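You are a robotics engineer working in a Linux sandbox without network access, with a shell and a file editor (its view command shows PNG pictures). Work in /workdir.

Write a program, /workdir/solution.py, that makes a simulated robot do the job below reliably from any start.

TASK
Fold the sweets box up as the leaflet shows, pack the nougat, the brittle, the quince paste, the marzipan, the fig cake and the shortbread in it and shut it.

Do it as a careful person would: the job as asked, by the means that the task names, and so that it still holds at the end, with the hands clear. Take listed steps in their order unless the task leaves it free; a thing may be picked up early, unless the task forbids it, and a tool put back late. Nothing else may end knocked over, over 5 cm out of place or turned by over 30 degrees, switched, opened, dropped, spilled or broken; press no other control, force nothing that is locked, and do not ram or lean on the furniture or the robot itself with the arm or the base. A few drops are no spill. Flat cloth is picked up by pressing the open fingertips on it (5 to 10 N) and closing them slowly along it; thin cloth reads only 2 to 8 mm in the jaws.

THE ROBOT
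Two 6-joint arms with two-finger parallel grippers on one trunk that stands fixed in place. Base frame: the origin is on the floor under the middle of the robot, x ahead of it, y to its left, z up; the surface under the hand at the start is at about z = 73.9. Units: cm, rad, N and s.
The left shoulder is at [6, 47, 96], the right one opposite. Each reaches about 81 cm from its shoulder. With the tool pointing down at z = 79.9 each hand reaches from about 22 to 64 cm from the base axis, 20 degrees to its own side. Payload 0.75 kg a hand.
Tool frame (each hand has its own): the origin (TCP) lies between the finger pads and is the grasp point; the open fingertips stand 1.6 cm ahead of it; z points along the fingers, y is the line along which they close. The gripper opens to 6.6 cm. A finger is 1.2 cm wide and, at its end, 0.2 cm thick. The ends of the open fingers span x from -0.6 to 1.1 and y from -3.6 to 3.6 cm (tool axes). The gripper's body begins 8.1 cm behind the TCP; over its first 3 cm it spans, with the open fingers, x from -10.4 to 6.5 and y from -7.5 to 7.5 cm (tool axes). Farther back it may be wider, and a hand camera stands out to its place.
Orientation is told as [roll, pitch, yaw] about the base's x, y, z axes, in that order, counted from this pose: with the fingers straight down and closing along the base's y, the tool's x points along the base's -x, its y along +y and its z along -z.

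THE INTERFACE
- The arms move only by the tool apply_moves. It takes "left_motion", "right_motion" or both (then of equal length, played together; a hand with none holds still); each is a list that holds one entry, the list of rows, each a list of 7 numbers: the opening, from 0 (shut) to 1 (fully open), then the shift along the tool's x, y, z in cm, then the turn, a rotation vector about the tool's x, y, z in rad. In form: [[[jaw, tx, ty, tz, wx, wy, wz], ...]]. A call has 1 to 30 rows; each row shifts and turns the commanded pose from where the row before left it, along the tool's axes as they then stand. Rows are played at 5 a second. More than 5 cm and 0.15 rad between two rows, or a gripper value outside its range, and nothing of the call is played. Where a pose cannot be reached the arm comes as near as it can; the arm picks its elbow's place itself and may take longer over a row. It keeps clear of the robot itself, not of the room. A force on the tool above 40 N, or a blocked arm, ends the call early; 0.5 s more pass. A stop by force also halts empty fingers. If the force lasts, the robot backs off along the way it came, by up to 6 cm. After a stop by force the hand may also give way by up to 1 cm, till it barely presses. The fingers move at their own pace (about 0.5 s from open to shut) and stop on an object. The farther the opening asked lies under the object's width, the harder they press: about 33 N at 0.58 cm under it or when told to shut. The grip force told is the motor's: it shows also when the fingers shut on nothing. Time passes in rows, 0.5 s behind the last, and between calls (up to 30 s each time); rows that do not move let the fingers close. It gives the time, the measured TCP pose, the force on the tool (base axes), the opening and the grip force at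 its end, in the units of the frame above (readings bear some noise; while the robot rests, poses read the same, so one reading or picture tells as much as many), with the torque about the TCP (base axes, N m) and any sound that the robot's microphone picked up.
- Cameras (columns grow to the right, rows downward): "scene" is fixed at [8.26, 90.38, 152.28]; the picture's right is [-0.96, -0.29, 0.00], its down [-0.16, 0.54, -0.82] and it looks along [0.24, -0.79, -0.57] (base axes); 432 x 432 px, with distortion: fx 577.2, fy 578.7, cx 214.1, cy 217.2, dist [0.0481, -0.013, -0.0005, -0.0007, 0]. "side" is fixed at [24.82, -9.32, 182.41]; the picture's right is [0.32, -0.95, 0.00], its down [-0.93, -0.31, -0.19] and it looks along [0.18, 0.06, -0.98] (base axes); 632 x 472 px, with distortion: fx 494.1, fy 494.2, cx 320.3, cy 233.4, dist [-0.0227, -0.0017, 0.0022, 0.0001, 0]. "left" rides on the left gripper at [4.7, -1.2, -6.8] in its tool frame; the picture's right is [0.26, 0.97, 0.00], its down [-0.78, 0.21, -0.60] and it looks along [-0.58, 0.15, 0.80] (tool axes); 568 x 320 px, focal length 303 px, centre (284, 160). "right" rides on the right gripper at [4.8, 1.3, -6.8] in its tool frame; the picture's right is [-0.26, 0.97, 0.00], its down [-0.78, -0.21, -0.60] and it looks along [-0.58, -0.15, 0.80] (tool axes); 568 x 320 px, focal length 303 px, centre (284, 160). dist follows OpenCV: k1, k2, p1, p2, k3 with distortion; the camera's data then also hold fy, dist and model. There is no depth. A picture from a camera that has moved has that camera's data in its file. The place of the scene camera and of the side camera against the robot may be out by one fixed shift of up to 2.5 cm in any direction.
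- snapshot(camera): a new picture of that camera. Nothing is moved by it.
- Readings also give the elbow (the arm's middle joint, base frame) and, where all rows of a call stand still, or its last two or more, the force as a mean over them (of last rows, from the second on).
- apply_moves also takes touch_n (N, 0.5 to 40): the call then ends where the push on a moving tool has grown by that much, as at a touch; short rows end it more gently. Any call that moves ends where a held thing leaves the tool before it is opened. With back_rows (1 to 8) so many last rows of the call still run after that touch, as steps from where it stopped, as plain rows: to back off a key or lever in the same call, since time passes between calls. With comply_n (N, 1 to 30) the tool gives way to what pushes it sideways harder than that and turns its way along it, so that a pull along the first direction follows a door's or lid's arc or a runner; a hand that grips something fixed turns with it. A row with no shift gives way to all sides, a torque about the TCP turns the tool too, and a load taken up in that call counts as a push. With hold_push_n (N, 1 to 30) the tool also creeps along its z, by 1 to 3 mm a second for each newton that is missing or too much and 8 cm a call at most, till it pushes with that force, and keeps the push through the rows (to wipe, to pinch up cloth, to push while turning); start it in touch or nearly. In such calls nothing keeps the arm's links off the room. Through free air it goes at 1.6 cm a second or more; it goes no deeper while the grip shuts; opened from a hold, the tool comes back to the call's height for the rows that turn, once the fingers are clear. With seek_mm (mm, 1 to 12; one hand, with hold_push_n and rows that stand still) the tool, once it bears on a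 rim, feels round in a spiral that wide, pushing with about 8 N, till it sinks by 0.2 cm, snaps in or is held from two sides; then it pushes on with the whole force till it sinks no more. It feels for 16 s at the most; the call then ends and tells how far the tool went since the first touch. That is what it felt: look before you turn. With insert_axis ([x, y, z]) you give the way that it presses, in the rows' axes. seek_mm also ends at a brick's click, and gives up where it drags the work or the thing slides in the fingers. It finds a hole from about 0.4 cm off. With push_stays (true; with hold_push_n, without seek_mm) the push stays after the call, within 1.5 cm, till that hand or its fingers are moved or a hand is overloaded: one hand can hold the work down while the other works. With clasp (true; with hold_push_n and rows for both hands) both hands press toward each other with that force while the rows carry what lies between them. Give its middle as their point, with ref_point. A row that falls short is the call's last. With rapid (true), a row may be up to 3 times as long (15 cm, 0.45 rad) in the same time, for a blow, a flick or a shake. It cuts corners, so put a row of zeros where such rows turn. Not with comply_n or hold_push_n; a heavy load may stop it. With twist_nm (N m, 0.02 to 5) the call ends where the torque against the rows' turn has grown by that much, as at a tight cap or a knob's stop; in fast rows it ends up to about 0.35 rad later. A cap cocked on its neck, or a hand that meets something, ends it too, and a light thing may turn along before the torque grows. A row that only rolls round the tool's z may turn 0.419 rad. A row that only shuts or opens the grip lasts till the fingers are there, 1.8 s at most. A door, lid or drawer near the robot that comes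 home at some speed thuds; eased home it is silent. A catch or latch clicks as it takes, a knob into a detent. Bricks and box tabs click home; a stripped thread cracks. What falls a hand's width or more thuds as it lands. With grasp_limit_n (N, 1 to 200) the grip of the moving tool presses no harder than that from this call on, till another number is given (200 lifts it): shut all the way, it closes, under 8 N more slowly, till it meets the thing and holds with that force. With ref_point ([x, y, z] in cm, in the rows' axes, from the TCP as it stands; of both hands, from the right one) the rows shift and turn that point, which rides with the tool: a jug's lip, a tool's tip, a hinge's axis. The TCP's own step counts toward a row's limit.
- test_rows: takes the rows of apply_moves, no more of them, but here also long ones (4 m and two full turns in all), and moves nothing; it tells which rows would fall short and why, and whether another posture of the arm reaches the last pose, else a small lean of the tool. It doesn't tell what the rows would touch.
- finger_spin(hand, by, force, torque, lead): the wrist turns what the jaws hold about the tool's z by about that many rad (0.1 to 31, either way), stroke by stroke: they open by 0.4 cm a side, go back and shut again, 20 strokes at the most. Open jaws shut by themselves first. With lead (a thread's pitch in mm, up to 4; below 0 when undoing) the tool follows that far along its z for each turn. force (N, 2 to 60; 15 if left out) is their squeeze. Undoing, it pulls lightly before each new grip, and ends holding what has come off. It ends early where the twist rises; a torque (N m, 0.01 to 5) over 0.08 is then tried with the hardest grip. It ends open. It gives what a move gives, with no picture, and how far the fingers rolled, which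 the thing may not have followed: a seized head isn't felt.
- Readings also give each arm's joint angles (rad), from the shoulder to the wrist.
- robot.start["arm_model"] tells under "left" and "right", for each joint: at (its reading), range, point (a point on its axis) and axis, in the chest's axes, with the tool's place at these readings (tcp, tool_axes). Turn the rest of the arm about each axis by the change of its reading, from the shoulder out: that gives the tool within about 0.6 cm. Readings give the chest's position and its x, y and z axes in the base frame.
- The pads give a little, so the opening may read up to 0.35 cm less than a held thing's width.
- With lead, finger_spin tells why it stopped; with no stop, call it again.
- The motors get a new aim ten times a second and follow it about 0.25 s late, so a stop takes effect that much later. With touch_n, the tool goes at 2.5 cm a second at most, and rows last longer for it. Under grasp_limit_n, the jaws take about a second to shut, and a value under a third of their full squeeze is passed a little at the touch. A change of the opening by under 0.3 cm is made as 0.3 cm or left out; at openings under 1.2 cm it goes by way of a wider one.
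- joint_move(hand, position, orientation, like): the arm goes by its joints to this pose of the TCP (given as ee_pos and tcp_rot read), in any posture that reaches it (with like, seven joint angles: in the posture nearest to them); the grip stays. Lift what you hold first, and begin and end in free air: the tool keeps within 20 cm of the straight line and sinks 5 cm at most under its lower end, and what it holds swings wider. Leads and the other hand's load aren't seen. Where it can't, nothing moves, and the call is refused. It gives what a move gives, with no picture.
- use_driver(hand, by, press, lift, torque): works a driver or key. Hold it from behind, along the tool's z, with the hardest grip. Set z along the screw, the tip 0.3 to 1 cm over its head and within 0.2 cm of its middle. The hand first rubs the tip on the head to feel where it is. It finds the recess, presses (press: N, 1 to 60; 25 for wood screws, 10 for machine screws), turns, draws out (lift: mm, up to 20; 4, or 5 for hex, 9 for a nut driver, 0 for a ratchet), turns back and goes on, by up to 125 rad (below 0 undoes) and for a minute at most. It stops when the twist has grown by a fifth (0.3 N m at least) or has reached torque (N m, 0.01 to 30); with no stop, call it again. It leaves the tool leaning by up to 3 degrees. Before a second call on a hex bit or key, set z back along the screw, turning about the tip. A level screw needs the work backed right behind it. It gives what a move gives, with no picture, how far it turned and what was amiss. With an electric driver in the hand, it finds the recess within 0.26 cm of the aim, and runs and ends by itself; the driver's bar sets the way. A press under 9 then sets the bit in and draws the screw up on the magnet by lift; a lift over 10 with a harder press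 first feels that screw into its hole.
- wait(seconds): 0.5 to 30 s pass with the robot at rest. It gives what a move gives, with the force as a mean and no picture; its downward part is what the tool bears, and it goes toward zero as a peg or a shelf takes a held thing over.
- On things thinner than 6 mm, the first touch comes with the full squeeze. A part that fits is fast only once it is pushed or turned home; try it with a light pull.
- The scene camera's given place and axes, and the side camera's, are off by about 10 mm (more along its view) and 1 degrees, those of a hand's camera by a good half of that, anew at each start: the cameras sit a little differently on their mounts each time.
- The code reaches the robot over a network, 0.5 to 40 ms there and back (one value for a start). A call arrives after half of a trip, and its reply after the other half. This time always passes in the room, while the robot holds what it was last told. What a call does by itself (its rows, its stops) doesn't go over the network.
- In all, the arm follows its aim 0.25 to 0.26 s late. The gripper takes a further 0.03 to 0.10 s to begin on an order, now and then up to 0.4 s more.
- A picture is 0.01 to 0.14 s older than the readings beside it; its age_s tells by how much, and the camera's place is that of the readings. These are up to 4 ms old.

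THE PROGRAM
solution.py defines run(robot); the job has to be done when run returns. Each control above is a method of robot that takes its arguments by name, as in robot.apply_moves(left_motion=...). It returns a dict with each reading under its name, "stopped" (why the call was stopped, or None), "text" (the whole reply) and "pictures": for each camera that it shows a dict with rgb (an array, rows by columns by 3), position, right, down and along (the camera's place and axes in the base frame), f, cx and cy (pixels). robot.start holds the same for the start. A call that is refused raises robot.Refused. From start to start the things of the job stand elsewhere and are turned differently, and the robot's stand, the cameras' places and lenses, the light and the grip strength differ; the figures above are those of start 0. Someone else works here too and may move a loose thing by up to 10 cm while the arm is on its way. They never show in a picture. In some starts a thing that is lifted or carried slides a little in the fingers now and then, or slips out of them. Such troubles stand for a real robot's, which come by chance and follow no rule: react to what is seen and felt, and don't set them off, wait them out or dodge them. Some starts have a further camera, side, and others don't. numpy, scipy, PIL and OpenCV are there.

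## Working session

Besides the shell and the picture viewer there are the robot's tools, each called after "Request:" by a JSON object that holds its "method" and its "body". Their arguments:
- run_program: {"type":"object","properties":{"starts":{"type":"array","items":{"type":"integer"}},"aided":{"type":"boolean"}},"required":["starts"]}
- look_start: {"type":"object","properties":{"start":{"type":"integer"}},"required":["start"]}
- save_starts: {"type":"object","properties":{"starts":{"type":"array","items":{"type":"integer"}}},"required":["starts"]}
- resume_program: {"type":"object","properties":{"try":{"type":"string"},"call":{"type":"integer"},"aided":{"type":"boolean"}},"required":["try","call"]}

Start 0 reads:
time_s: 0.0
left_ee_pos: [32.04, 14.92, 101.85]
left_tcp_rot: [0.012, 0.008, -0.002]
left_force: [0.7, 0.4, -0.7]
left_torque: [0.01, -0.03, -0.01]
left_opening: 6.61
left_finger_force: 0.0
left_joint angles: [0.888, 0.195, 0.0, 1.456, 0.0, 1.504, 0.887]
left_elbow: [13.4, 37.9, 124.3]
right_ee_pos: [38.71, -15.25, 97.79]
right_tcp_rot: [-0.009, 0.012, 0.004]
right_force: [0.3, 0.0, -1.1]
right_torque: [-0.01, -0.01, 0.0]
right_opening: 6.61
right_finger_force: 0.0
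right_joint angles: [0.77, 0.361, 0.0, 1.349, 0.002, 1.445, 0.764]
right_elbow: [17.58, -35.7, 121.99]
chest position: [0.02, 0.0, 95.99]
chest axes: [[1.0, 0.0, 0.0], [0.0, 1.0, 0.0], [0.0, 0.0, 1.0]]
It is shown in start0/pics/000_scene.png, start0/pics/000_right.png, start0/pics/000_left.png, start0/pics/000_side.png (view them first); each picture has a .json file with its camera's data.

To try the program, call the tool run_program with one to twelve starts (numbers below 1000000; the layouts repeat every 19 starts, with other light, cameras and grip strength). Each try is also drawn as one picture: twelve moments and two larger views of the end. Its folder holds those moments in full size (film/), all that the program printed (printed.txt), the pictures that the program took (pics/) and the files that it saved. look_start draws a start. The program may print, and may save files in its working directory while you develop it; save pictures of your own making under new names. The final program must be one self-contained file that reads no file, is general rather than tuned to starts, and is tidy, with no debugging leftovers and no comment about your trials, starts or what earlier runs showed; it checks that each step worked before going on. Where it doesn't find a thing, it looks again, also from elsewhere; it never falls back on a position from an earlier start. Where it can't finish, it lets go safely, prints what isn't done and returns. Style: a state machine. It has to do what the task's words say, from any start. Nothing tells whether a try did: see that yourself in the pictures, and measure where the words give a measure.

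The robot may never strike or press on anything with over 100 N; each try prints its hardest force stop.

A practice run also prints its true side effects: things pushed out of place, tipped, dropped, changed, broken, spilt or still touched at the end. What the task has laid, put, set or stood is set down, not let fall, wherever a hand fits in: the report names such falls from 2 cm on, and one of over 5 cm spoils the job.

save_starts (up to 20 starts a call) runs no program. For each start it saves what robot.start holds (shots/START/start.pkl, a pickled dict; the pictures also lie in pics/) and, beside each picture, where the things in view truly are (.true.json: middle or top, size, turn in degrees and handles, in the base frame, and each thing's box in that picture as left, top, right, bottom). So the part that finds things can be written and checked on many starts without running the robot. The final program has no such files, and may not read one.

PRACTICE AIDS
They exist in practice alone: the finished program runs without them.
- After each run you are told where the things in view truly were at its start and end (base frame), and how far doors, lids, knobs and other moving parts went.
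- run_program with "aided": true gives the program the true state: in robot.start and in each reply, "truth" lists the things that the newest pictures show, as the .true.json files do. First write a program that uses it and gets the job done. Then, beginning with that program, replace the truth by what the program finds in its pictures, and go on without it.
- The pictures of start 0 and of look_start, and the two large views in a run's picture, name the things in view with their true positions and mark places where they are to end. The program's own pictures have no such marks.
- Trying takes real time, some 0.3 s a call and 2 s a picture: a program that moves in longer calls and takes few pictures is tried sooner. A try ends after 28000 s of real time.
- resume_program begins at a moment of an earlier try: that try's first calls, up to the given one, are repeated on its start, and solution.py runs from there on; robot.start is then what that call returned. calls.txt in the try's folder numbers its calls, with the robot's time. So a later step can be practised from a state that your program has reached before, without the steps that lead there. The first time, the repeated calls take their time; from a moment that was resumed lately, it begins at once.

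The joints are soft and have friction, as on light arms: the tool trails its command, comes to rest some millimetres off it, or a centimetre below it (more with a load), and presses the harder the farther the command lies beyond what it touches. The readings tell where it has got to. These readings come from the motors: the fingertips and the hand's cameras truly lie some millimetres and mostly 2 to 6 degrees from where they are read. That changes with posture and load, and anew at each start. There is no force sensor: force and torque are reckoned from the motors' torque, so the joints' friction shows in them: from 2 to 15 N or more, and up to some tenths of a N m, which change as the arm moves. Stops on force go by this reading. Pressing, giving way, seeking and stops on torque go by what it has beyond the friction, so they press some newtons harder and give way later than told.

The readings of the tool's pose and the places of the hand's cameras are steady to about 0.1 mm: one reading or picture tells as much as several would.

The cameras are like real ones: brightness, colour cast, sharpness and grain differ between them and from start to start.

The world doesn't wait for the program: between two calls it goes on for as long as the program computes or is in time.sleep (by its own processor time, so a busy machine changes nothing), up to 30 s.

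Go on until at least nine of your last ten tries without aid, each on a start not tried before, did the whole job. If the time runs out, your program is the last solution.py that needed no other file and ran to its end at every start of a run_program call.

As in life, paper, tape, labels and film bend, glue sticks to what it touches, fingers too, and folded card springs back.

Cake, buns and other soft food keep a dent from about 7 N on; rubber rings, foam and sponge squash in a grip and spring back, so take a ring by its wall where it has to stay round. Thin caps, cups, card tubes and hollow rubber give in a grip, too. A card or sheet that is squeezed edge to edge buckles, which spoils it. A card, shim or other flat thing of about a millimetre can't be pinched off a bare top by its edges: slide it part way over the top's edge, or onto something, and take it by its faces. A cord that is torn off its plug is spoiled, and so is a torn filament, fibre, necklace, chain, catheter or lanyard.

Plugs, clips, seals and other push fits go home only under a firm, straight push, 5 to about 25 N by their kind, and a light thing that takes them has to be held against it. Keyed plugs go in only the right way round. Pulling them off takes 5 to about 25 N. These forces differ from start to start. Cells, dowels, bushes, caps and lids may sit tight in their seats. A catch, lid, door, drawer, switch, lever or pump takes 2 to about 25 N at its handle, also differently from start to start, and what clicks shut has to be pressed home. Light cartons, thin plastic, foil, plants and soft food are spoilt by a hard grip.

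```bash
cd /workdir; ls -laR . | head -100; nproc; free -g; python3 -c "import sys; print(sys.version)"; pip list 2>/dev/null
```

```text
.:
total 16
drwxr-xr-x  4 agent agent 4096 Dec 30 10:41 .
drwxr-xr-x 22 root  root  4096 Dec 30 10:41 ..
drwxr-xr-x  2 agent agent 4096 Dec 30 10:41 pics
drwxr-xr-x  3 agent agent 4096 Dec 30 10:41 start0

./pics:
total 8
drwxr-xr-x 2 agent agent 4096 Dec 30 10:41 .
drwxr-xr-x 4 agent agent 4096 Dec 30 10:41 ..

./start0:
total 12
drwxr-xr-x 3 agent agent 4096 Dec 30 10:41 .
drwxr-xr-x 4 agent agent 4096 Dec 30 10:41 ..
drwxr-xr-x 2 agent agent 4096 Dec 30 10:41 pics

./start0/pics:
total 1212
drwxr-xr-x 2 agent agent   4096 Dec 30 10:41 .
drwxr-xr-x 3 agent agent   4096 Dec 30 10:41 ..
-rw-r--r-- 1 agent agent    195 Jan  1  1970 000_left.json
-rw-r--r-- 1 agent agent 263841 Jan  1  1970 000_left.png
-rw-r--r-- 1 agent agent    199 Jan  1  1970 000_right.json
-rw-r--r-- 1 agent agent 228600 Jan  1  1970 000_right.png
-rw-r--r-- 1 agent agent    275 Jan  1  1970 000_scene.json
-rw-r--r-- 1 agent agent 308891 Jan  1  1970 000_scene.png
-rw-r--r-- 1 agent agent    275 Jan  1  1970 000_side.json
-rw-r--r-- 1 agent agent 406864 Jan  1  1970 000_side.png
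2
               total        used        free      shared  buff/cache   available
Mem:               3           0           3           0           0           3
Swap:              0           0           0
3.13.15 (main, Aug  5 2026, 12:25:43) [GCC 15.3.0]
```

View /workdir/start0/pics/000_scene.png

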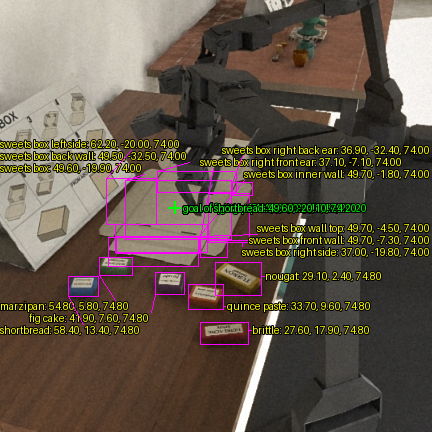

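View /workdir/start0/pics/000_side.png

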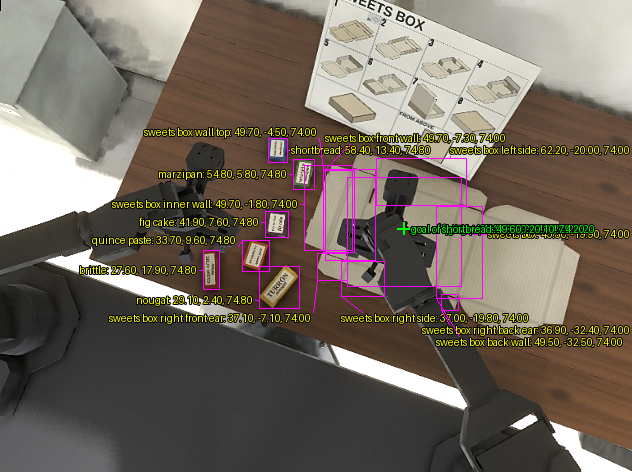

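View /workdir/start0/pics/000_left.png

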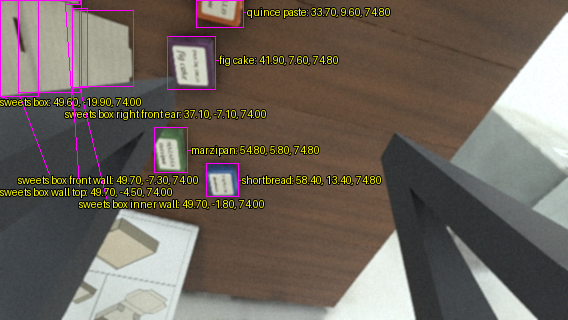

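View /workdir/start0/pics/000_right.png

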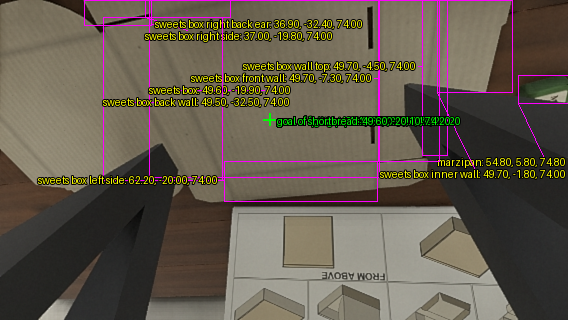

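Request:
{"method": "save_starts", "body": {"starts": [0,1,2,3,4,5,6,7,8,9,10,11,12,13,14,15,16,17,18]}}

```text
shots/0: start.pkl, pics/000_scene.true.json, pics/000_right.true.json, pics/000_left.true.json, pics/000_side.true.json
shots/1: start.pkl, pics/000_scene.true.json, pics/000_right.true.json, pics/000_left.true.json, pics/000_side.true.json
shots/2: start.pkl, pics/000_scene.true.json, pics/000_right.true.json, pics/000_left.true.json, pics/000_side.true.json
shots/3: start.pkl, pics/000_scene.true.json, pics/000_right.true.json, pics/000_left.true.json, pics/000_side.true.json
shots/4: start.pkl, pics/000_scene.true.json, pics/000_right.true.json, pics/000_left.true.json, pics/000_side.true.json
shots/5: start.pkl, pics/000_scene.true.json, pics/000_right.true.json, pics/000_left.true.json, pics/000_side.true.json
shots/6: start.pkl, pics/000_scene.true.json, pics/000_right.true.json, pics/000_left.true.json, pics/000_side.true.json
shots/7: start.pkl, pics/000_scene.true.json, pics/000_right.true.json, pics/000_left.true.json, pics/000_side.true.json
shots/8: start.pkl, pics/000_scene.true.json, pics/000_right.true.json, pics/000_left.true.json, pics/000_side.true.json
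shots/9: start.pkl, pics/000_scene.true.json, pics/000_right.true.json, pics/000_left.true.json, pics/000_side.true.json
shots/10: start.pkl, pics/000_scene.true.json, pics/000_right.true.json, pics/000_left.true.json, pics/000_side.true.json
shots/11: start.pkl, pics/000_scene.true.json, pics/000_right.true.json, pics/000_left.true.json, pics/000_side.true.json
shots/12: start.pkl, pics/000_scene.true.json, pics/000_right.true.json, pics/000_left.true.json, pics/000_side.true.json
shots/13: start.pkl, pics/000_scene.true.json, pics/000_right.true.json, pics/000_left.true.json, pics/000_side.true.json
shots/14: start.pkl, pics/000_scene.true.json, pics/000_right.true.json, pics/000_left.true.json, pics/000_side.true.json
shots/15: start.pkl, pics/000_scene.true.json, pics/000_right.true.json, pics/000_left.true.json, pics/000_side.true.json
shots/16: start.pkl, pics/000_scene.true.json, pics/000_right.true.json, pics/000_left.true.json, pics/000_side.true.json
shots/17: start.pkl, pics/000_scene.true.json, pics/000_right.true.json, pics/000_left.true.json, pics/000_side.true.json
shots/18: start.pkl, pics/000_scene.true.json, pics/000_right.true.json, pics/000_left.true.json, pics/000_side.true.json
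```

```bash
cd /workdir; cat start0/pics/*.json; python3 -c "
import numpy, scipy, cv2, PIL; print(numpy.__version__, scipy.__version__, cv2.__version__, PIL.__version__)"; python3 -c "import matplotlib" ; python3 -c "import mujoco"; which gcc
```

```text
{"position": [27.4, 13.61, 108.65], "right": [-0.2535, 0.9672, 0.0125], "down": [0.7819, 0.1973, 0.5913], "along": [0.5695, 0.1597, -0.8064], "f": 303.4, "cx": 284.0, "cy": 160.0, "age_s": 0.048}{"position": [34.02, -13.95, 104.69], "right": [0.2532, 0.9674, -0.0137], "down": [0.7836, -0.1967, 0.5892], "along": [0.5673, -0.1599, -0.8078], "f": 303.4, "cx": 284.0, "cy": 160.0, "age_s": 0.019}{"position": [8.26, 90.38, 152.28], "right": [-0.9574, -0.2887, 0.0], "down": [-0.1636, 0.5426, -0.8239], "along": [0.2379, -0.7889, -0.5667], "f": 577.2, "cx": 214.1, "cy": 217.2, "fy": 578.7, "dist": [0.0481, -0.013, -0.0005, -0.0007, 0], "model": "radial", "age_s": 0.047}{"position": [24.82, -9.32, 182.41], "right": [0.3205, -0.9473, 0.0], "down": [-0.9304, -0.3148, -0.1876], "along": [0.1777, 0.0601, -0.9822], "f": 494.1, "cx": 320.3, "cy": 233.4, "fy": 494.2, "dist": [-0.0227, -0.0017, 0.0022, 0.0001, 0], "model": "radial", "age_s": 0.036}2.3.5 1.16.1 4.12.0 12.3.0Traceback (most recent call last):
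  File "<string>", line 1, in <module>
    import matplotlib
ModuleNotFoundError: No module named 'matplotlib'
which: no gcc in (/usr/local/sbin:/usr/local/bin:/usr/sbin:/usr/bin:/sbin:/bin)
```

```bash
cd /workdir; ls; ls shots/0 shots/0/pics; cat shots/0/pics/000_side.true.json; echo; python3 -c "
import pickle
s=pickle.load(open('shots/0/start.pkl','rb'))
for k,v in s.items():
    if k=='pictures':
        for c,p in v.items(): print(c,{a:(b.shape if hasattr(b,'shape') else b) for a,b in p.items()})
    else: print(k,':',v)
"; python3 -c "import mujoco"
```

```text
pics
shots
start0
shots/0:
pics
start.pkl

shots/0/pics:
000_left.json
000_left.png
000_left.true.json
000_right.json
000_right.png
000_right.true.json
000_scene.json
000_scene.png
000_scene.true.json
000_side.json
000_side.png
000_side.true.json
{"time_s": 0.0, "things": [{"name": "sweets box", "centre": [49.6, -19.9, 74.0], "size": [20.3, 20.3, 0.3], "yaw": 180.0, "tilt": 0, "foot_top_z": [73.9, 74.2], "box": [347, 177, 461, 286]}, {"name": "nougat", "centre": [29.1, 2.4, 74.8], "size": [9.0, 3.8, 1.8], "yaw": -20.0, "tilt": 0, "foot_top_z": [73.9, 75.7], "box": [259, 266, 299, 308]}, {"name": "sweets box inside", "top": [49.6, -20.1, 74.2], "size": [17.6, 16.6], "yaw": 180.0}, {"name": "brittle", "centre": [27.6, 17.9, 74.8], "size": [8.5, 3.0, 1.8], "yaw": 23.0, "tilt": 0, "foot_top_z": [73.9, 75.7], "box": [203, 250, 219, 289]}, {"name": "quince paste", "centre": [33.7, 9.6, 74.8], "size": [6.0, 4.2, 1.9], "yaw": 2.0, "tilt": 0, "foot_top_z": [73.9, 75.8], "box": [242, 240, 269, 271]}, {"name": "marzipan", "centre": [54.8, 5.8, 74.8], "size": [6.2, 3.6, 1.9], "yaw": 9.0, "tilt": 0, "foot_top_z": [73.9, 75.8], "box": [293, 159, 314, 189]}, {"name": "fig cake", "centre": [41.9, 7.6, 74.8], "size": [5.2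, 4.4, 1.9], "yaw": 12.0, "tilt": 0, "foot_top_z": [73.9, 75.8], "box": [265, 211, 288, 237]}, {"name": "shortbread", "centre": [58.4, 13.4, 74.8], "size": [5.0, 4.0, 1.9], "yaw": 16.0, "tilt": 0, "foot_top_z": [73.9, 75.8], "box": [268, 138, 287, 162]}, {"name": "sweets box right side", "centre": [37.0, -19.8, 74.0], "moves": "turns", "axis": [0.0, 1.0, 0.0], "pivot": [39.5, -19.9, 74.0], "now": 0.0, "shut_open": [90.0, 0.0], "box": [341, 261, 384, 296]}, {"name": "sweets box right front ear", "centre": [37.1, -7.1, 74.0], "handles": [[37.5, -4.8, 74.0]], "moves": "turns", "axis": [1.0, 0.0, 0.0], "pivot": [37.0, -10.0, 74.0], "now": -0.0, "shut_open": [90.0, 0.0], "box": [317, 253, 347, 280]}, {"name": "sweets box front wall", "centre": [49.7, -7.3, 74.0], "moves": "turns", "axis": [1.0, 0.0, 0.0], "pivot": [49.7, -9.7, 74.0], "now": -0.0, "shut_open": [90.0, 0.0], "box": [325, 169, 375, 260]}, {"name": "sweets box wall top", "centre": [49.7, -4.5, 74.0], "moves": "turns", "axis": [1.0, 0.0, 0.0], "pivot": [49.7, -4.8, 74.0], "now": -0.0, "shut_open": [90.0, 0.0], "box": [323, 170, 354, 252]}, {"name": "sweets box right back ear", "centre": [36.9, -32.4, 74.0], "handles": [[37.4, -34.5, 74.0]], "moves": "turns", "axis": [-1.0, 0.0, 0.0], "pivot": [36.9, -29.7, 74.0], "now": 0.0, "shut_open": [90.0, 0.0], "box": [441, 294, 458, 310]}, {"name": "sweets box inner wall", "centre": [49.7, -1.8, 74.0], "handles": [[49.7, -0.1, 74.0]], "moves": "turns", "axis": [1.0, 0.0, 0.0], "pivot": [49.7, -4.2, 74.0], "now": 0.0, "shut_open": [90.0, 0.0], "box": [304, 165, 352, 250]}, {"name": "sweets box back wall", "centre": [49.5, -32.5, 74.0], "moves": "turns", "axis": [-1.0, 0.0, 0.0], "pivot": [49.6, -30.1, 74.0], "now": -0.0, "shut_open": [90.0, 0.0], "box": [436, 206, 482, 298]},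 {"name": "sweets box left side", "centre": [62.2, -20.0, 74.0], "moves": "turns", "axis": [0.0, -1.0, 0.0], "pivot": [59.8, -20.0, 74.0], "now": 0.0, "shut_open": [90.0, 0.0], "box": [376, 158, 466, 205]}]}
stopped : None
text : time_s: 0.0
left_ee_pos: [32.04, 14.92, 101.85]
left_tcp_rot: [0.012, 0.008, -0.002]
left_force: [0.7, 0.4, -0.7]
left_torque: [0.01, -0.03, -0.01]
left_opening: 6.61
left_finger_force: 0.0
left_joint angles: [0.888, 0.195, 0.0, 1.456, 0.0, 1.504, 0.887]
left_elbow: [13.4, 37.9, 124.3]
right_ee_pos: [38.71, -15.25, 97.79]
right_tcp_rot: [-0.009, 0.012, 0.004]
right_force: [0.3, 0.0, -1.1]
right_torque: [-0.01, -0.01, 0.0]
right_opening: 6.61
right_finger_force: 0.0
right_joint angles: [0.77, 0.361, 0.0, 1.349, 0.002, 1.445, 0.764]
right_elbow: [17.58, -35.7, 121.99]
chest position: [0.02, 0.0, 95.99]
chest axes: [[1.0, 0.0, 0.0], [0.0, 1.0, 0.0], [0.0, 0.0, 1.0]]
time_s : 0.0
left_ee_pos : [32.04, 14.92, 101.85]
left_tcp_rot : [0.012, 0.008, -0.002]
left_force : [0.7, 0.4, -0.7]
left_torque : [0.01, -0.03, -0.01]
left_opening : 6.61
left_finger_force : 0.0
left_joint angles : [0.888, 0.195, 0.0, 1.456, 0.0, 1.504, 0.887]
left_elbow : [13.4, 37.9, 124.3]
right_ee_pos : [38.71, -15.25, 97.79]
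right_tcp_rot : [-0.009, 0.012, 0.004]
right_force : [0.3, 0.0, -1.1]
right_torque : [-0.01, -0.01, 0.0]
right_opening : 6.61
right_finger_force : 0.0
right_joint angles : [0.77, 0.361, 0.0, 1.349, 0.002, 1.445, 0.764]
right_elbow : [17.58, -35.7, 121.99]
chest position : [0.02, 0.0, 95.99]
chest axes : [[1.0, 0.0, 0.0], [0.0, 1.0, 0.0], [0.0, 0.0, 1.0]]
scene {'position': (3,), 'right': (3,), 'down': (3,), 'along': (3,), 'f': 577.2, 'cx': 214.1, 'cy': 217.2, 'fy': 578.7, 'dist': (5,), 'model': 'radial', 'age_s': 0.047, 'rgb': (432, 432, 3)}
right {'position': (3,), 'right': (3,), 'down': (3,), 'along': (3,), 'f': 303.4, 'cx': 284.0, 'cy': 160.0, 'age_s': 0.019, 'rgb': (320, 568, 3)}
left {'position': (3,), 'right': (3,), 'down': (3,), 'along': (3,), 'f': 303.4, 'cx': 284.0, 'cy': 160.0, 'age_s': 0.048, 'rgb': (320, 568, 3)}
side {'position': (3,), 'right': (3,), 'down': (3,), 'along': (3,), 'f': 494.1, 'cx': 320.3, 'cy': 233.4, 'fy': 494.2, 'dist': (5,), 'model': 'radial', 'age_s': 0.036, 'rgb': (472, 632, 3)}
arm_model : {'left': {'at': [0.88855, 0.19635, 0.0, 1.45613, 0.00017, 1.50395, 0.88575], 'range': [[-3.05433, 3.05433], [-1.81514, 1.22173], [0.0, 0.0], [0.03491, 3.10669], [-3.05433, 3.05433], [-1.8326, 2.19911], [-3.05433, 3.05433]], 'point': [[6.0, 47.0, -4.8], [6.0, 47.0, 0.0], [6.0, 47.0, 0.0], [13.37, 37.93, 28.26], [25.94, 22.45, 26.63], [32.22, 14.72, 25.82], [32.12, 14.84, 15.34]], 'axis': [[0.0, 0.0, -1.0], [0.7762, 0.6305, 0.0], [0.0, 0.0, 0.0], [0.7762, 0.6305, 0.0], [-0.6284, 0.7736, 0.0816], [0.7762, 0.6305, -0.0002], [0.0095, -0.0114, 0.9999]], 'slides': [False, False, False, False, False, False, False], 'tcp': [32.04, 14.94, 5.84], 'tool_axes': [[-1.0, 0.0019, 0.0087], [0.002, 0.9999, 0.0114], [-0.0087, 0.0114, -0.9999]]}, 'right': {'at': [0.76969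, 0.36146, 0.0, 1.34966, 0.00175, 1.44583, 0.76533], 'range': [[-3.05433, 3.05433], [-1.81514, 1.22173], [0.0, 0.0], [0.03491, 3.10669], [-3.05433, 3.05433], [-1.8326, 2.19911], [-3.05433, 3.05433]], 'point': [[6.0, -47.0, -4.81], [6.0, -47.0, 0.0], [6.0, -47.0, 0.0], [17.62, -35.74, 25.95], [31.84, -21.96, 23.16], [38.95, -15.07, 21.76], [38.83, -15.17, 11.29]], 'axis': [[0.0, 0.0, 1.0], [-0.6959, 0.7182, 0.0], [0.0, 0.0, 0.0], [-0.6959, 0.7182, 0.0], [0.7111, 0.689, -0.1398], [-0.6957, 0.7183, 0.0017], [-0.0122, -0.0094, -0.9999]], 'slides': [False, False, False, False, False, False, False], 'tcp': [38.72, -15.26, 1.79], 'tool_axes': [[-0.9999, -0.0033, 0.0114], [-0.0034, 1.0, -0.0094], [-0.0114, -0.0094, -0.9999]]}}
```

```bash
cd /workdir; mkdir -p dev view; cat > dev/sheet.py <<'E'
import cv2, numpy as np, glob, os, sys
def sheet(files, out, cols, scale=1.0, labels=None):
    ims=[]
    for i,f in enumerate(files):
        im=cv2.imread(f) if isinstance(f,str) else f
        if im is None: continue
        im=cv2.resize(im,None,fx=scale,fy=scale,interpolation=cv2.INTER_AREA if scale<1 else cv2.INTER_CUBIC)
        lab=labels[i] if labels else (f if isinstance(f,str) else str(i))
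        cv2.putText(im,str(lab)[-40:],(3,14),0,0.45,(0,255,255),1)
        ims.append(im)
    H=max(i.shape[0] for i in ims); W=max(i.shape[1] for i in ims)
    rows=(len(ims)+cols-1)//cols
    S=np.zeros((rows*H,cols*W,3),np.uint8)
    for k,im in enumerate(ims):
        S[k//cols*H:k//cols*H+im.shape[0],k%cols*W:k%cols*W+im.shape[1]]=im
    cv2.imwrite(out,S)
if __name__=='__main__':
    sheet(sys.argv[4:],sys.argv[1],int(sys.argv[2]),float(sys.argv[3]))
E
python3 dev/sheet.py view/a.png 4 0.7 $(for i in 0 1 2 3 4 5 6 7 8 9 10 11; do echo shots/$i/pics/000_side.png; done)
python3 - <<'E'
import cv2
im=cv2.imread('/workdir/shots/0/pics/000_side.png')
cv2.imwrite('/workdir/view/b.png',cv2.resize(im[0:340,180:600],None,fx=3.5,fy=3.5,interpolation=cv2.INTER_CUBIC))
E
```

```text
(no output)
```

View /workdir/view/a.png

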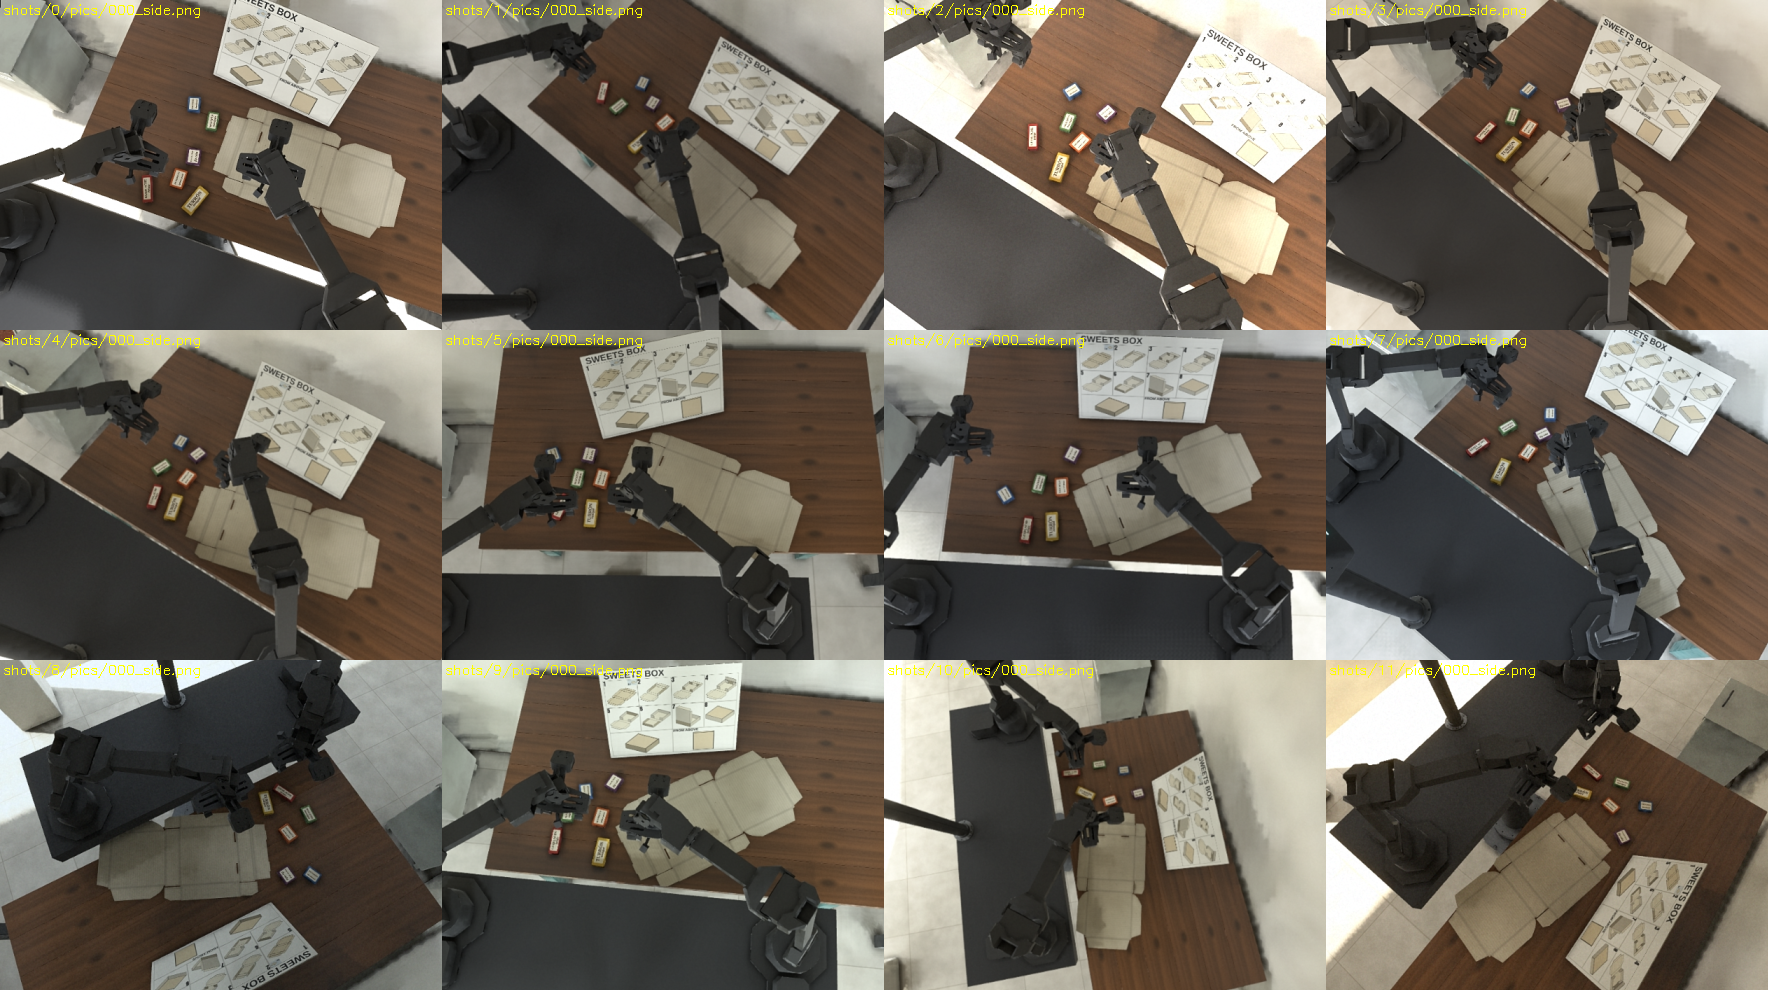

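View /workdir/view/b.png

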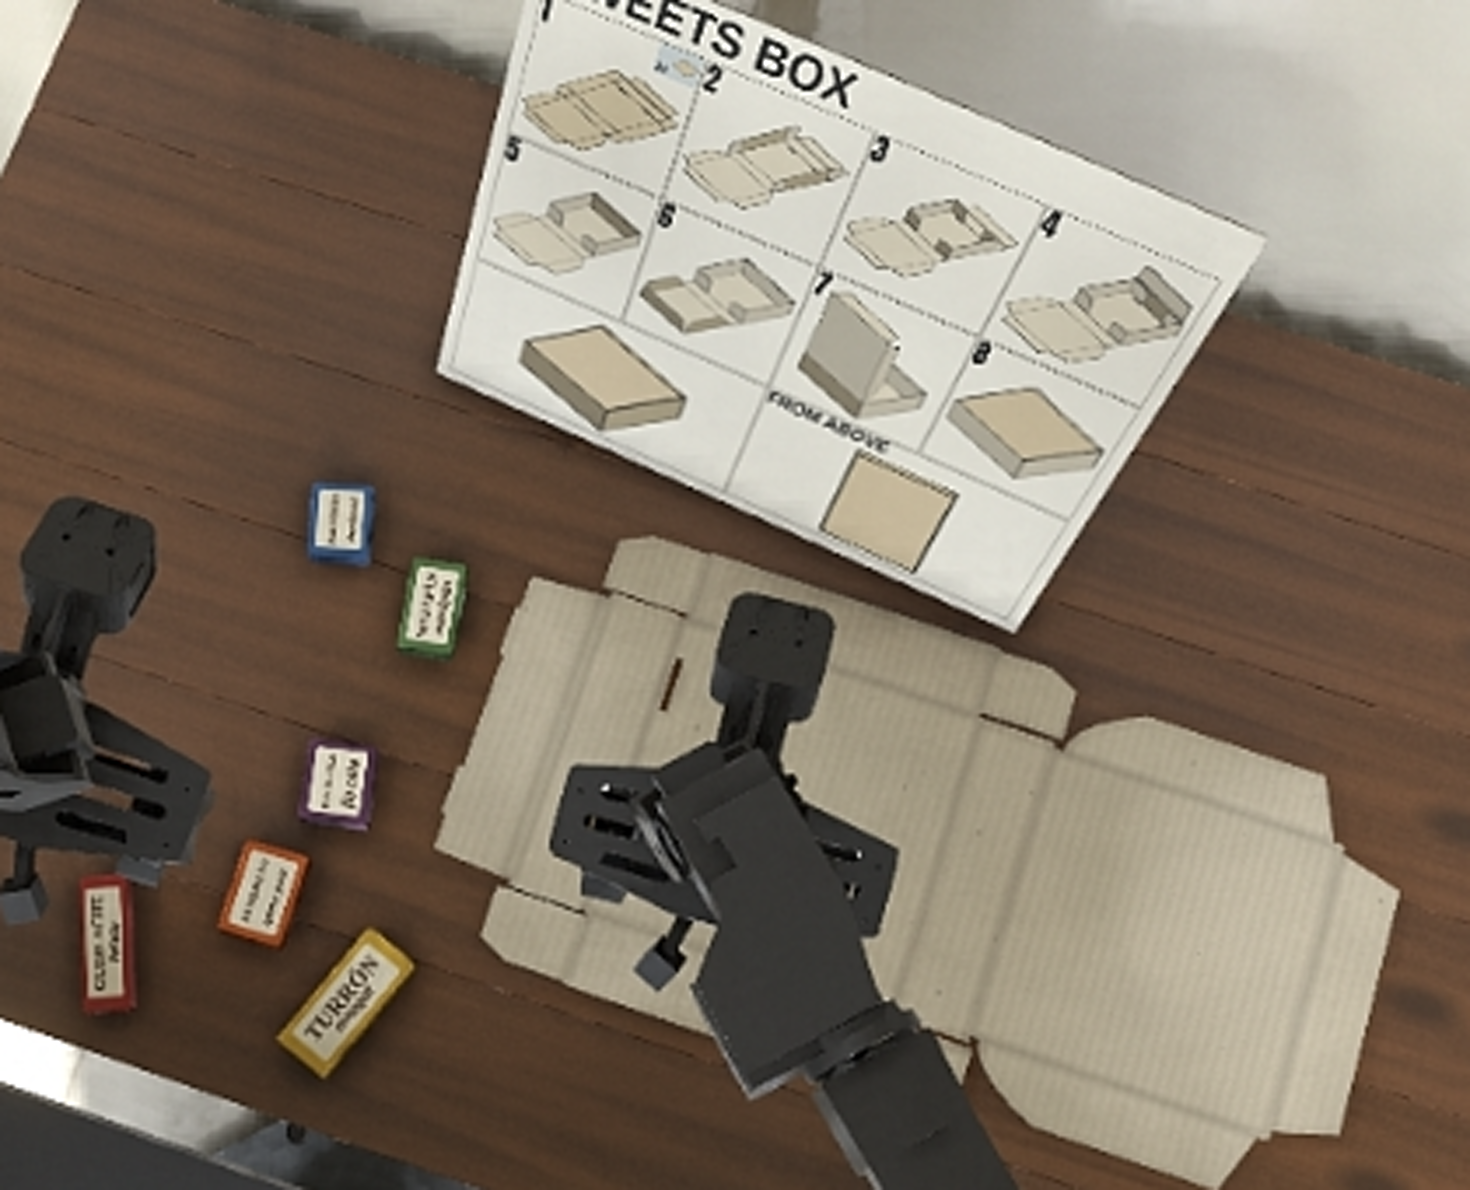

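```bash
cd /workdir; python3 - <<'E'
import json,pickle,glob
for s in range(19):
    T={}
    for f in glob.glob(f'shots/{s}/pics/*.true.json'):
        for t in json.load(open(f))['things']: T[t['name']]=t
    st=pickle.load(open(f'shots/{s}/start.pkl','rb'))
    b=T['sweets box']
    print(s,b['centre'],b['size'],b['yaw'],T.get('sweets box inside',{}).get('size'), 'L',st['left_ee_pos'],'R',st['right_ee_pos'],'sh',st['arm_model']['right']['point'][1],st['chest position'],list(st['pictures']))
    print('    ',[(n[:4],t['centre'][:2],t['size'],t['yaw']) for n,t in T.items() if not n.startswith('sweets')])
    if s in(0,5,8): print([n for n in T])
E
python3 dev/sheet.py view/a.png 4 0.7 $(for i in 12 13 14 15 16 17 18; do echo shots/$i/pics/000_side.png; done)
python3 dev/sheet.py view/b.png 5 0.8 $(for i in 0 1 2 3 4 5 6 7 8 9 10 11 12 13 14 15 16 17 18; do echo shots/$i/pics/000_scene.png; done)
```

```text
0 [49.6, -19.9, 74.0] [20.3, 20.3, 0.3] 180.0 [17.6, 16.6] L [32.04, 14.92, 101.85] R [38.71, -15.25, 97.79] sh [6.0, -47.0, 0.0] [0.02, 0.0, 95.99] ['scene', 'right', 'left', 'side']
     [('noug', [29.1, 2.4], [9.0, 3.8, 1.8], -20.0), ('brit', [27.6, 17.9], [8.5, 3.0, 1.8], 23.0), ('quin', [33.7, 9.6], [6.0, 4.2, 1.9], 2.0), ('marz', [54.8, 5.8], [6.2, 3.6, 1.9], 9.0), ('fig ', [41.9, 7.6], [5.2, 4.4, 1.9], 12.0), ('shor', [58.4, 13.4], [5.0, 4.0, 1.9], 16.0)]
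['sweets box', 'nougat', 'sweets box inside', 'brittle', 'quince paste', 'marzipan', 'fig cake', 'shortbread', 'sweets box right side', 'sweets box right front ear', 'sweets box front wall', 'sweets box wall top', 'sweets box right back ear', 'sweets box inner wall', 'sweets box back wall', 'sweets box left side']
1 [40.7, -16.8, 74.0] [20.3, 20.3, 0.3] 176.0 [17.6, 16.6] L [39.61, 30.39, 100.09] R [34.35, -7.75, 99.38] sh [6.0, -47.0, 0.0] [0.02, 0.0, 95.99] ['scene', 'right', 'left', 'side']
     [('noug', [41.2, 8.7], [9.0, 3.8, 1.8], -7.0), ('brit', [47.4, 31.9], [8.5, 3.0, 1.8], 30.0), ('quin', [52.3, 6.7], [6.0, 4.2, 1.9], -7.0), ('marz', [46.7, 23.5], [6.2, 3.6, 1.9], -8.0), ('fig ', [55.4, 15.0], [5.2, 4.4, 1.9], 10.0), ('shor', [59.2, 22.9], [5.0, 4.0, 1.9], 17.0)]
2 [39.5, -19.9, 74.0] [20.3, 20.3, 0.3] -174.0 [17.6, 16.6] L [43.52, 29.61, 102.76] R [34.13, -8.56, 97.67] sh [6.0, -47.0, 0.0] [0.02, 0.0, 96.0] ['scene', 'right', 'left', 'side']
     [('noug', [30.2, 10.5], [9.0, 3.8, 1.8], 15.0), ('brit', [34.2, 23.1], [8.5, 3.0, 1.8], 34.0), ('quin', [40.3, 9.3], [6.0, 4.2, 1.9], -11.0), ('marz', [44.0, 16.3], [6.2, 3.6, 1.9], 12.0), ('fig ', [53.1, 7.5], [5.2, 4.4, 1.9], -15.0), ('shor', [53.9, 21.2], [5.0, 4.0, 1.9], -25.0)]
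3 [36.7, -13.3, 74.0] [20.3, 20.3, 0.3] 180.0 [17.6, 16.6] L [35.22, 22.37, 101.86] R [40.05, -11.39, 96.78] sh [6.0, -47.0, 0.0] [0.0, 0.0, 96.0] ['scene', 'right', 'left', 'side']
     [('noug', [32.1, 12.3], [9.0, 3.8, 1.8], 1.0), ('brit', [31.9, 22.7], [8.5, 3.0, 1.8], 2.0), ('quin', [42.2, 12.4], [6.0, 4.2, 1.9], 9.0), ('marz', [42.3, 19.7], [6.2, 3.6, 1.9], 23.0), ('fig ', [57.0, 9.4], [5.2, 4.4, 1.9], -31.0), ('shor', [53.8, 22.6], [5.0, 4.0, 1.9], 1.0)]
4 [40.7, -20.6, 74.0] [20.3, 20.3, 0.3] -166.0 [17.6, 16.6] L [37.3, 18.68, 100.49] R [39.34, -13.68, 96.89] sh [6.0, -47.0, 0.0] [0.0, -0.02, 95.99] ['scene', 'right', 'left', 'side']
     [('noug', [32.5, 5.5], [9.0, 3.8, 1.8], 17.0), ('brit', [32.4, 13.0], [8.5, 3.0, 1.8], 19.0), ('quin', [43.6, 7.9], [6.0, 4.2, 1.9], -1.0), ('marz', [42.6, 17.6], [6.2, 3.6, 1.9], -20.0), ('fig ', [53.4, 10.0], [5.2, 4.4, 1.9], -16.0), ('shor', [54.5, 17.9], [5.0, 4.0, 1.9], 5.0)]
5 [47.1, -24.2, 74.0] [20.3, 20.3, 0.3] 159.0 [17.6, 16.6] L [33.63, 10.42, 97.95] R [32.85, -12.84, 104.36] sh [6.0, -47.0, 0.0] [0.01, -0.01, 95.99] ['scene', 'right', 'left', 'side']
     [('noug', [37.5, 4.8], [9.0, 3.8, 1.8], -3.0), ('brit', [39.5, 14.3], [8.5, 3.0, 1.8], -22.0), ('quin', [49.0, 2.0], [6.0, 4.2, 1.9], -13.0), ('marz', [49.0, 9.7], [6.2, 3.6, 1.9], -10.0), ('fig ', [57.2, 6.5], [5.2, 4.4, 1.9], -11.0), ('shor', [57.0, 18.2], [5.0, 4.0, 1.9], 21.0)]
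['sweets box', 'nougat', 'sweets box inside', 'brittle', 'quince paste', 'marzipan', 'fig cake', 'shortbread', 'sweets box right front ear', 'sweets box right side', 'sweets box right back ear', 'sweets box front wall', 'sweets box inner wall', 'sweets box wall top', 'sweets box back wall', 'sweets box left side']
6 [41.9, -17.6, 74.0] [20.3, 20.3, 0.3] -156.0 [17.6, 16.6] L [47.15, 30.36, 96.66] R [38.19, -16.63, 97.44] sh [6.0, -47.0, 0.0] [0.0, 0.01, 96.0] ['scene', 'right', 'left', 'side']
     [('noug', [30.5, 10.6], [9.0, 3.8, 1.8], 7.0), ('brit', [29.2, 18.5], [8.5, 3.0, 1.8], -4.0), ('quin', [43.4, 8.5], [6.0, 4.2, 1.9], 7.0), ('marz', [44.3, 15.8], [6.2, 3.6, 1.9], -11.0), ('fig ', [54.5, 5.9], [5.2, 4.4, 1.9], -23.0), ('shor', [40.0, 26.4], [5.0, 4.0, 1.9], 36.0)]
7 [38.0, -21.1, 74.0] [20.3, 20.3, 0.3] 153.0 [17.6, 16.6] L [37.28, 18.8, 101.75] R [32.28, -14.23, 102.78] sh [6.0, -47.0, 0.0] [-0.02, -0.01, 95.99] ['scene', 'right', 'left', 'side']
     [('noug', [29.2, 11.6], [9.0, 3.8, 1.8], 15.0), ('brit', [31.5, 23.8], [8.5, 3.0, 1.8], -13.0), ('quin', [40.2, 8.7], [6.0, 4.2, 1.9], 5.0), ('marz', [43.7, 20.5], [6.2, 3.6, 1.9], -19.0), ('fig ', [48.7, 9.0], [5.2, 4.4, 1.9], -25.0), ('shor', [56.8, 11.9], [5.0, 4.0, 1.9], 36.0)]
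8 [37.7, -15.0, 74.0] [20.3, 20.3, 0.3] 156.0 [17.6, 16.6] L [32.11, 14.85, 102.0] R [34.45, -7.48, 101.72] sh [6.0, -47.0, 0.0] [0.0, 0.01, 96.0] ['scene', 'right', 'left', 'side']
     [('noug', [30.6, 12.1], [9.0, 3.8, 1.8], -17.0), ('brit', [30.3, 20.0], [8.5, 3.0, 1.8], 24.0), ('quin', [44.3, 13.0], [6.0, 4.2, 1.9], 7.0), ('marz', [41.7, 23.3], [6.2, 3.6, 1.9], -5.0), ('fig ', [56.6, 4.9], [5.2, 4.4, 1.9], 5.0), ('shor', [60.6, 12.4], [5.0, 4.0, 1.9], 24.0)]
['sweets box', 'nougat', 'sweets box inside', 'brittle', 'quince paste', 'marzipan', 'fig cake', 'shortbread', 'sweets box right side', 'sweets box front wall', 'sweets box right front ear', 'sweets box wall top', 'sweets box inner wall', 'sweets box back wall', 'sweets box right back ear', 'sweets box left side']
9 [41.0, -16.4, 74.0] [20.3, 20.3, 0.3] -148.0 [17.6, 16.6] L [32.1, 14.84, 103.97] R [27.52, -8.58, 105.12] sh [6.0, -47.0, 0.0] [-0.0, 0.01, 96.01] ['scene', 'right', 'left', 'side']
     [('noug', [29.5, 9.2], [9.0, 3.8, 1.8], -5.0), ('brit', [31.8, 23.9], [8.5, 3.0, 1.8], 0.0), ('quin', [40.7, 10.9], [6.0, 4.2, 1.9], -8.0), ('marz', [41.4, 21.5], [6.2, 3.6, 1.9], 0.0), ('fig ', [53.0, 8.3], [5.2, 4.4, 1.9], -25.0), ('shor', [49.1, 17.0], [5.0, 4.0, 1.9], 14.0)]
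10 [39.3, -22.1, 74.0] [20.3, 20.3, 0.3] 166.0 [17.6, 16.6] L [32.19, 14.59, 100.49] R [32.65, -13.21, 102.62] sh [6.0, -47.0, 0.0] [0.01, 0.01, 96.02] ['scene', 'right', 'left', 'side']
     [('noug', [32.8, 9.3], [9.0, 3.8, 1.8], -35.0), ('brit', [27.6, 20.7], [8.5, 3.0, 1.8], -6.0), ('quin', [43.5, 3.6], [6.0, 4.2, 1.9], 6.0), ('marz', [41.7, 22.5], [6.2, 3.6, 1.9], -1.0), ('fig ', [57.2, 4.6], [5.2, 4.4, 1.9], 5.0), ('shor', [52.9, 17.3], [5.0, 4.0, 1.9], -3.0)]
11 [43.2, -22.4, 74.0] [20.3, 20.3, 0.3] 167.0 [17.6, 16.6] L [32.61, 13.5, 104.1] R [31.96, -14.95, 105.6] sh [6.0, -47.0, 0.0] [-0.02, -0.03, 96.0] ['scene', 'right', 'left', 'side']
     [('noug', [34.8, 7.4], [9.0, 3.8, 1.8], 17.0), ('brit', [33.7, 17.9], [8.5, 3.0, 1.8], -10.0), ('quin', [47.7, 9.6], [6.0, 4.2, 1.9], -9.0), ('marz', [45.9, 20.5], [6.2, 3.6, 1.9], 16.0), ('fig ', [57.8, 1.8], [5.2, 4.4, 1.9], -29.0), ('shor', [58.5, 17.5], [5.0, 4.0, 1.9], 28.0)]
12 [35.3, -22.0, 74.0] [20.3, 20.3, 0.3] 168.0 [17.6, 16.6] L [33.07, 12.27, 101.98] R [33.05, -12.31, 100.07] sh [6.0, -47.0, 0.0] [0.0, 0.0, 95.99] ['scene', 'right', 'left', 'side']
     [('noug', [31.8, 4.2], [9.0, 3.8, 1.8], -17.0), ('brit', [30.3, 18.0], [8.5, 3.0, 1.8], 17.0), ('quin', [42.4, 8.6], [6.0, 4.2, 1.9], 9.0), ('marz', [41.8, 17.3], [6.2, 3.6, 1.9], 0.0), ('fig ', [51.1, 8.3], [5.2, 4.4, 1.9], -20.0), ('shor', [48.4, 24.9], [5.0, 4.0, 1.9], 25.0)]
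13 [46.4, -21.6, 74.0] [20.3, 20.3, 0.3] -178.0 [17.6, 16.6] L [31.2, 16.53, 104.86] R [37.43, -18.43, 100.61] sh [6.0, -47.0, 0.0] [0.0, 0.0, 96.0] ['scene', 'right', 'left', 'side']
     [('noug', [32.8, 8.7], [9.0, 3.8, 1.8], -37.0), ('brit', [28.1, 21.2], [8.5, 3.0, 1.8], -17.0), ('quin', [43.9, 10.9], [6.0, 4.2, 1.9], 4.0), ('marz', [42.1, 20.7], [6.2, 3.6, 1.9], -23.0), ('fig ', [52.3, 7.8], [5.2, 4.4, 1.9], 14.0), ('shor', [62.1, 7.1], [5.0, 4.0, 1.9], 32.0)]
14 [40.3, -16.4, 74.0] [20.3, 20.3, 0.3] -177.0 [17.6, 16.6] L [31.6, 15.85, 104.93] R [34.27, -8.33, 101.65] sh [6.0, -47.0, 0.0] [0.01, 0.0, 96.0] ['scene', 'right', 'left', 'side']
     [('noug', [33.1, 10.0], [9.0, 3.8, 1.8], -15.0), ('brit', [40.0, 17.1], [8.5, 3.0, 1.8], -15.0), ('quin', [55.3, 8.4], [6.0, 4.2, 1.9], 10.0), ('marz', [50.1, 16.4], [6.2, 3.6, 1.9], 10.0), ('fig ', [59.5, 15.9], [5.2, 4.4, 1.9], -5.0), ('shor', [61.7, 25.7], [5.0, 4.0, 1.9], 34.0)]
15 [40.1, -14.5, 74.0] [20.3, 20.3, 0.3] 169.0 [17.6, 16.6] L [36.48, 20.31, 102.23] R [34.42, -7.68, 102.15] sh [6.0, -47.0, 0.0] [-0.02, 0.0, 96.01] ['scene', 'right', 'left', 'side']
     [('noug', [31.2, 12.7], [9.0, 3.8, 1.8], -5.0), ('brit', [36.1, 25.6], [8.5, 3.0, 1.8], 0.0), ('quin', [43.1, 11.4], [6.0, 4.2, 1.9], -3.0), ('marz', [44.1, 18.9], [6.2, 3.6, 1.9], -14.0), ('fig ', [51.3, 12.0], [5.2, 4.4, 1.9], -4.0), ('shor', [56.7, 18.6], [5.0, 4.0, 1.9], -6.0)]
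16 [38.4, -20.3, 74.0] [20.3, 20.3, 0.3] -154.0 [17.6, 16.6] L [32.66, 13.38, 100.25] R [33.95, -9.25, 97.44] sh [6.0, -47.0, 0.0] [0.01, -0.01, 96.01] ['scene', 'right', 'left', 'side']
     [('noug', [30.2, 6.4], [9.0, 3.8, 1.8], 17.0), ('brit', [29.3, 17.8], [8.5, 3.0, 1.8], -11.0), ('quin', [41.5, 8.7], [6.0, 4.2, 1.9], 14.0), ('marz', [43.2, 23.0], [6.2, 3.6, 1.9], 5.0), ('fig ', [55.5, 5.4], [5.2, 4.4, 1.9], 12.0), ('shor', [56.9, 17.2], [5.0, 4.0, 1.9], 31.0)]
17 [41.2, -15.1, 74.0] [20.3, 20.3, 0.3] -179.0 [17.6, 16.6] L [36.87, 19.45, 99.69] R [33.07, -12.33, 105.46] sh [6.0, -47.0, 0.0] [0.01, -0.0, 96.0] ['scene', 'right', 'left', 'side']
     [('noug', [28.4, 10.8], [9.0, 3.8, 1.8], 5.0), ('brit', [29.3, 21.3], [8.5, 3.0, 1.8], -24.0), ('quin', [39.0, 9.9], [6.0, 4.2, 1.9], -4.0), ('marz', [40.4, 23.0], [6.2, 3.6, 1.9], -30.0), ('fig ', [56.7, 9.2], [5.2, 4.4, 1.9], 20.0), ('shor', [48.5, 11.5], [5.0, 4.0, 1.9], 36.0)]
18 [47.3, -15.0, 74.0] [20.3, 20.3, 0.3] -175.0 [17.6, 16.6] L [47.29, 32.83, 99.37] R [34.37, -7.69, 99.3] sh [6.0, -47.0, 0.0] [-0.0, 0.0, 96.0] ['scene', 'right', 'left', 'side']
     [('noug', [37.9, 11.7], [9.0, 3.8, 1.8], 15.0), ('brit', [37.1, 22.9], [8.5, 3.0, 1.8], -5.0), ('quin', [47.5, 10.5], [6.0, 4.2, 1.9], 2.0), ('marz', [46.2, 19.6], [6.2, 3.6, 1.9], 1.0), ('fig ', [56.4, 9.6], [5.2, 4.4, 1.9], -12.0), ('shor', [57.7, 17.8], [5.0, 4.0, 1.9], -24.0)]
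```

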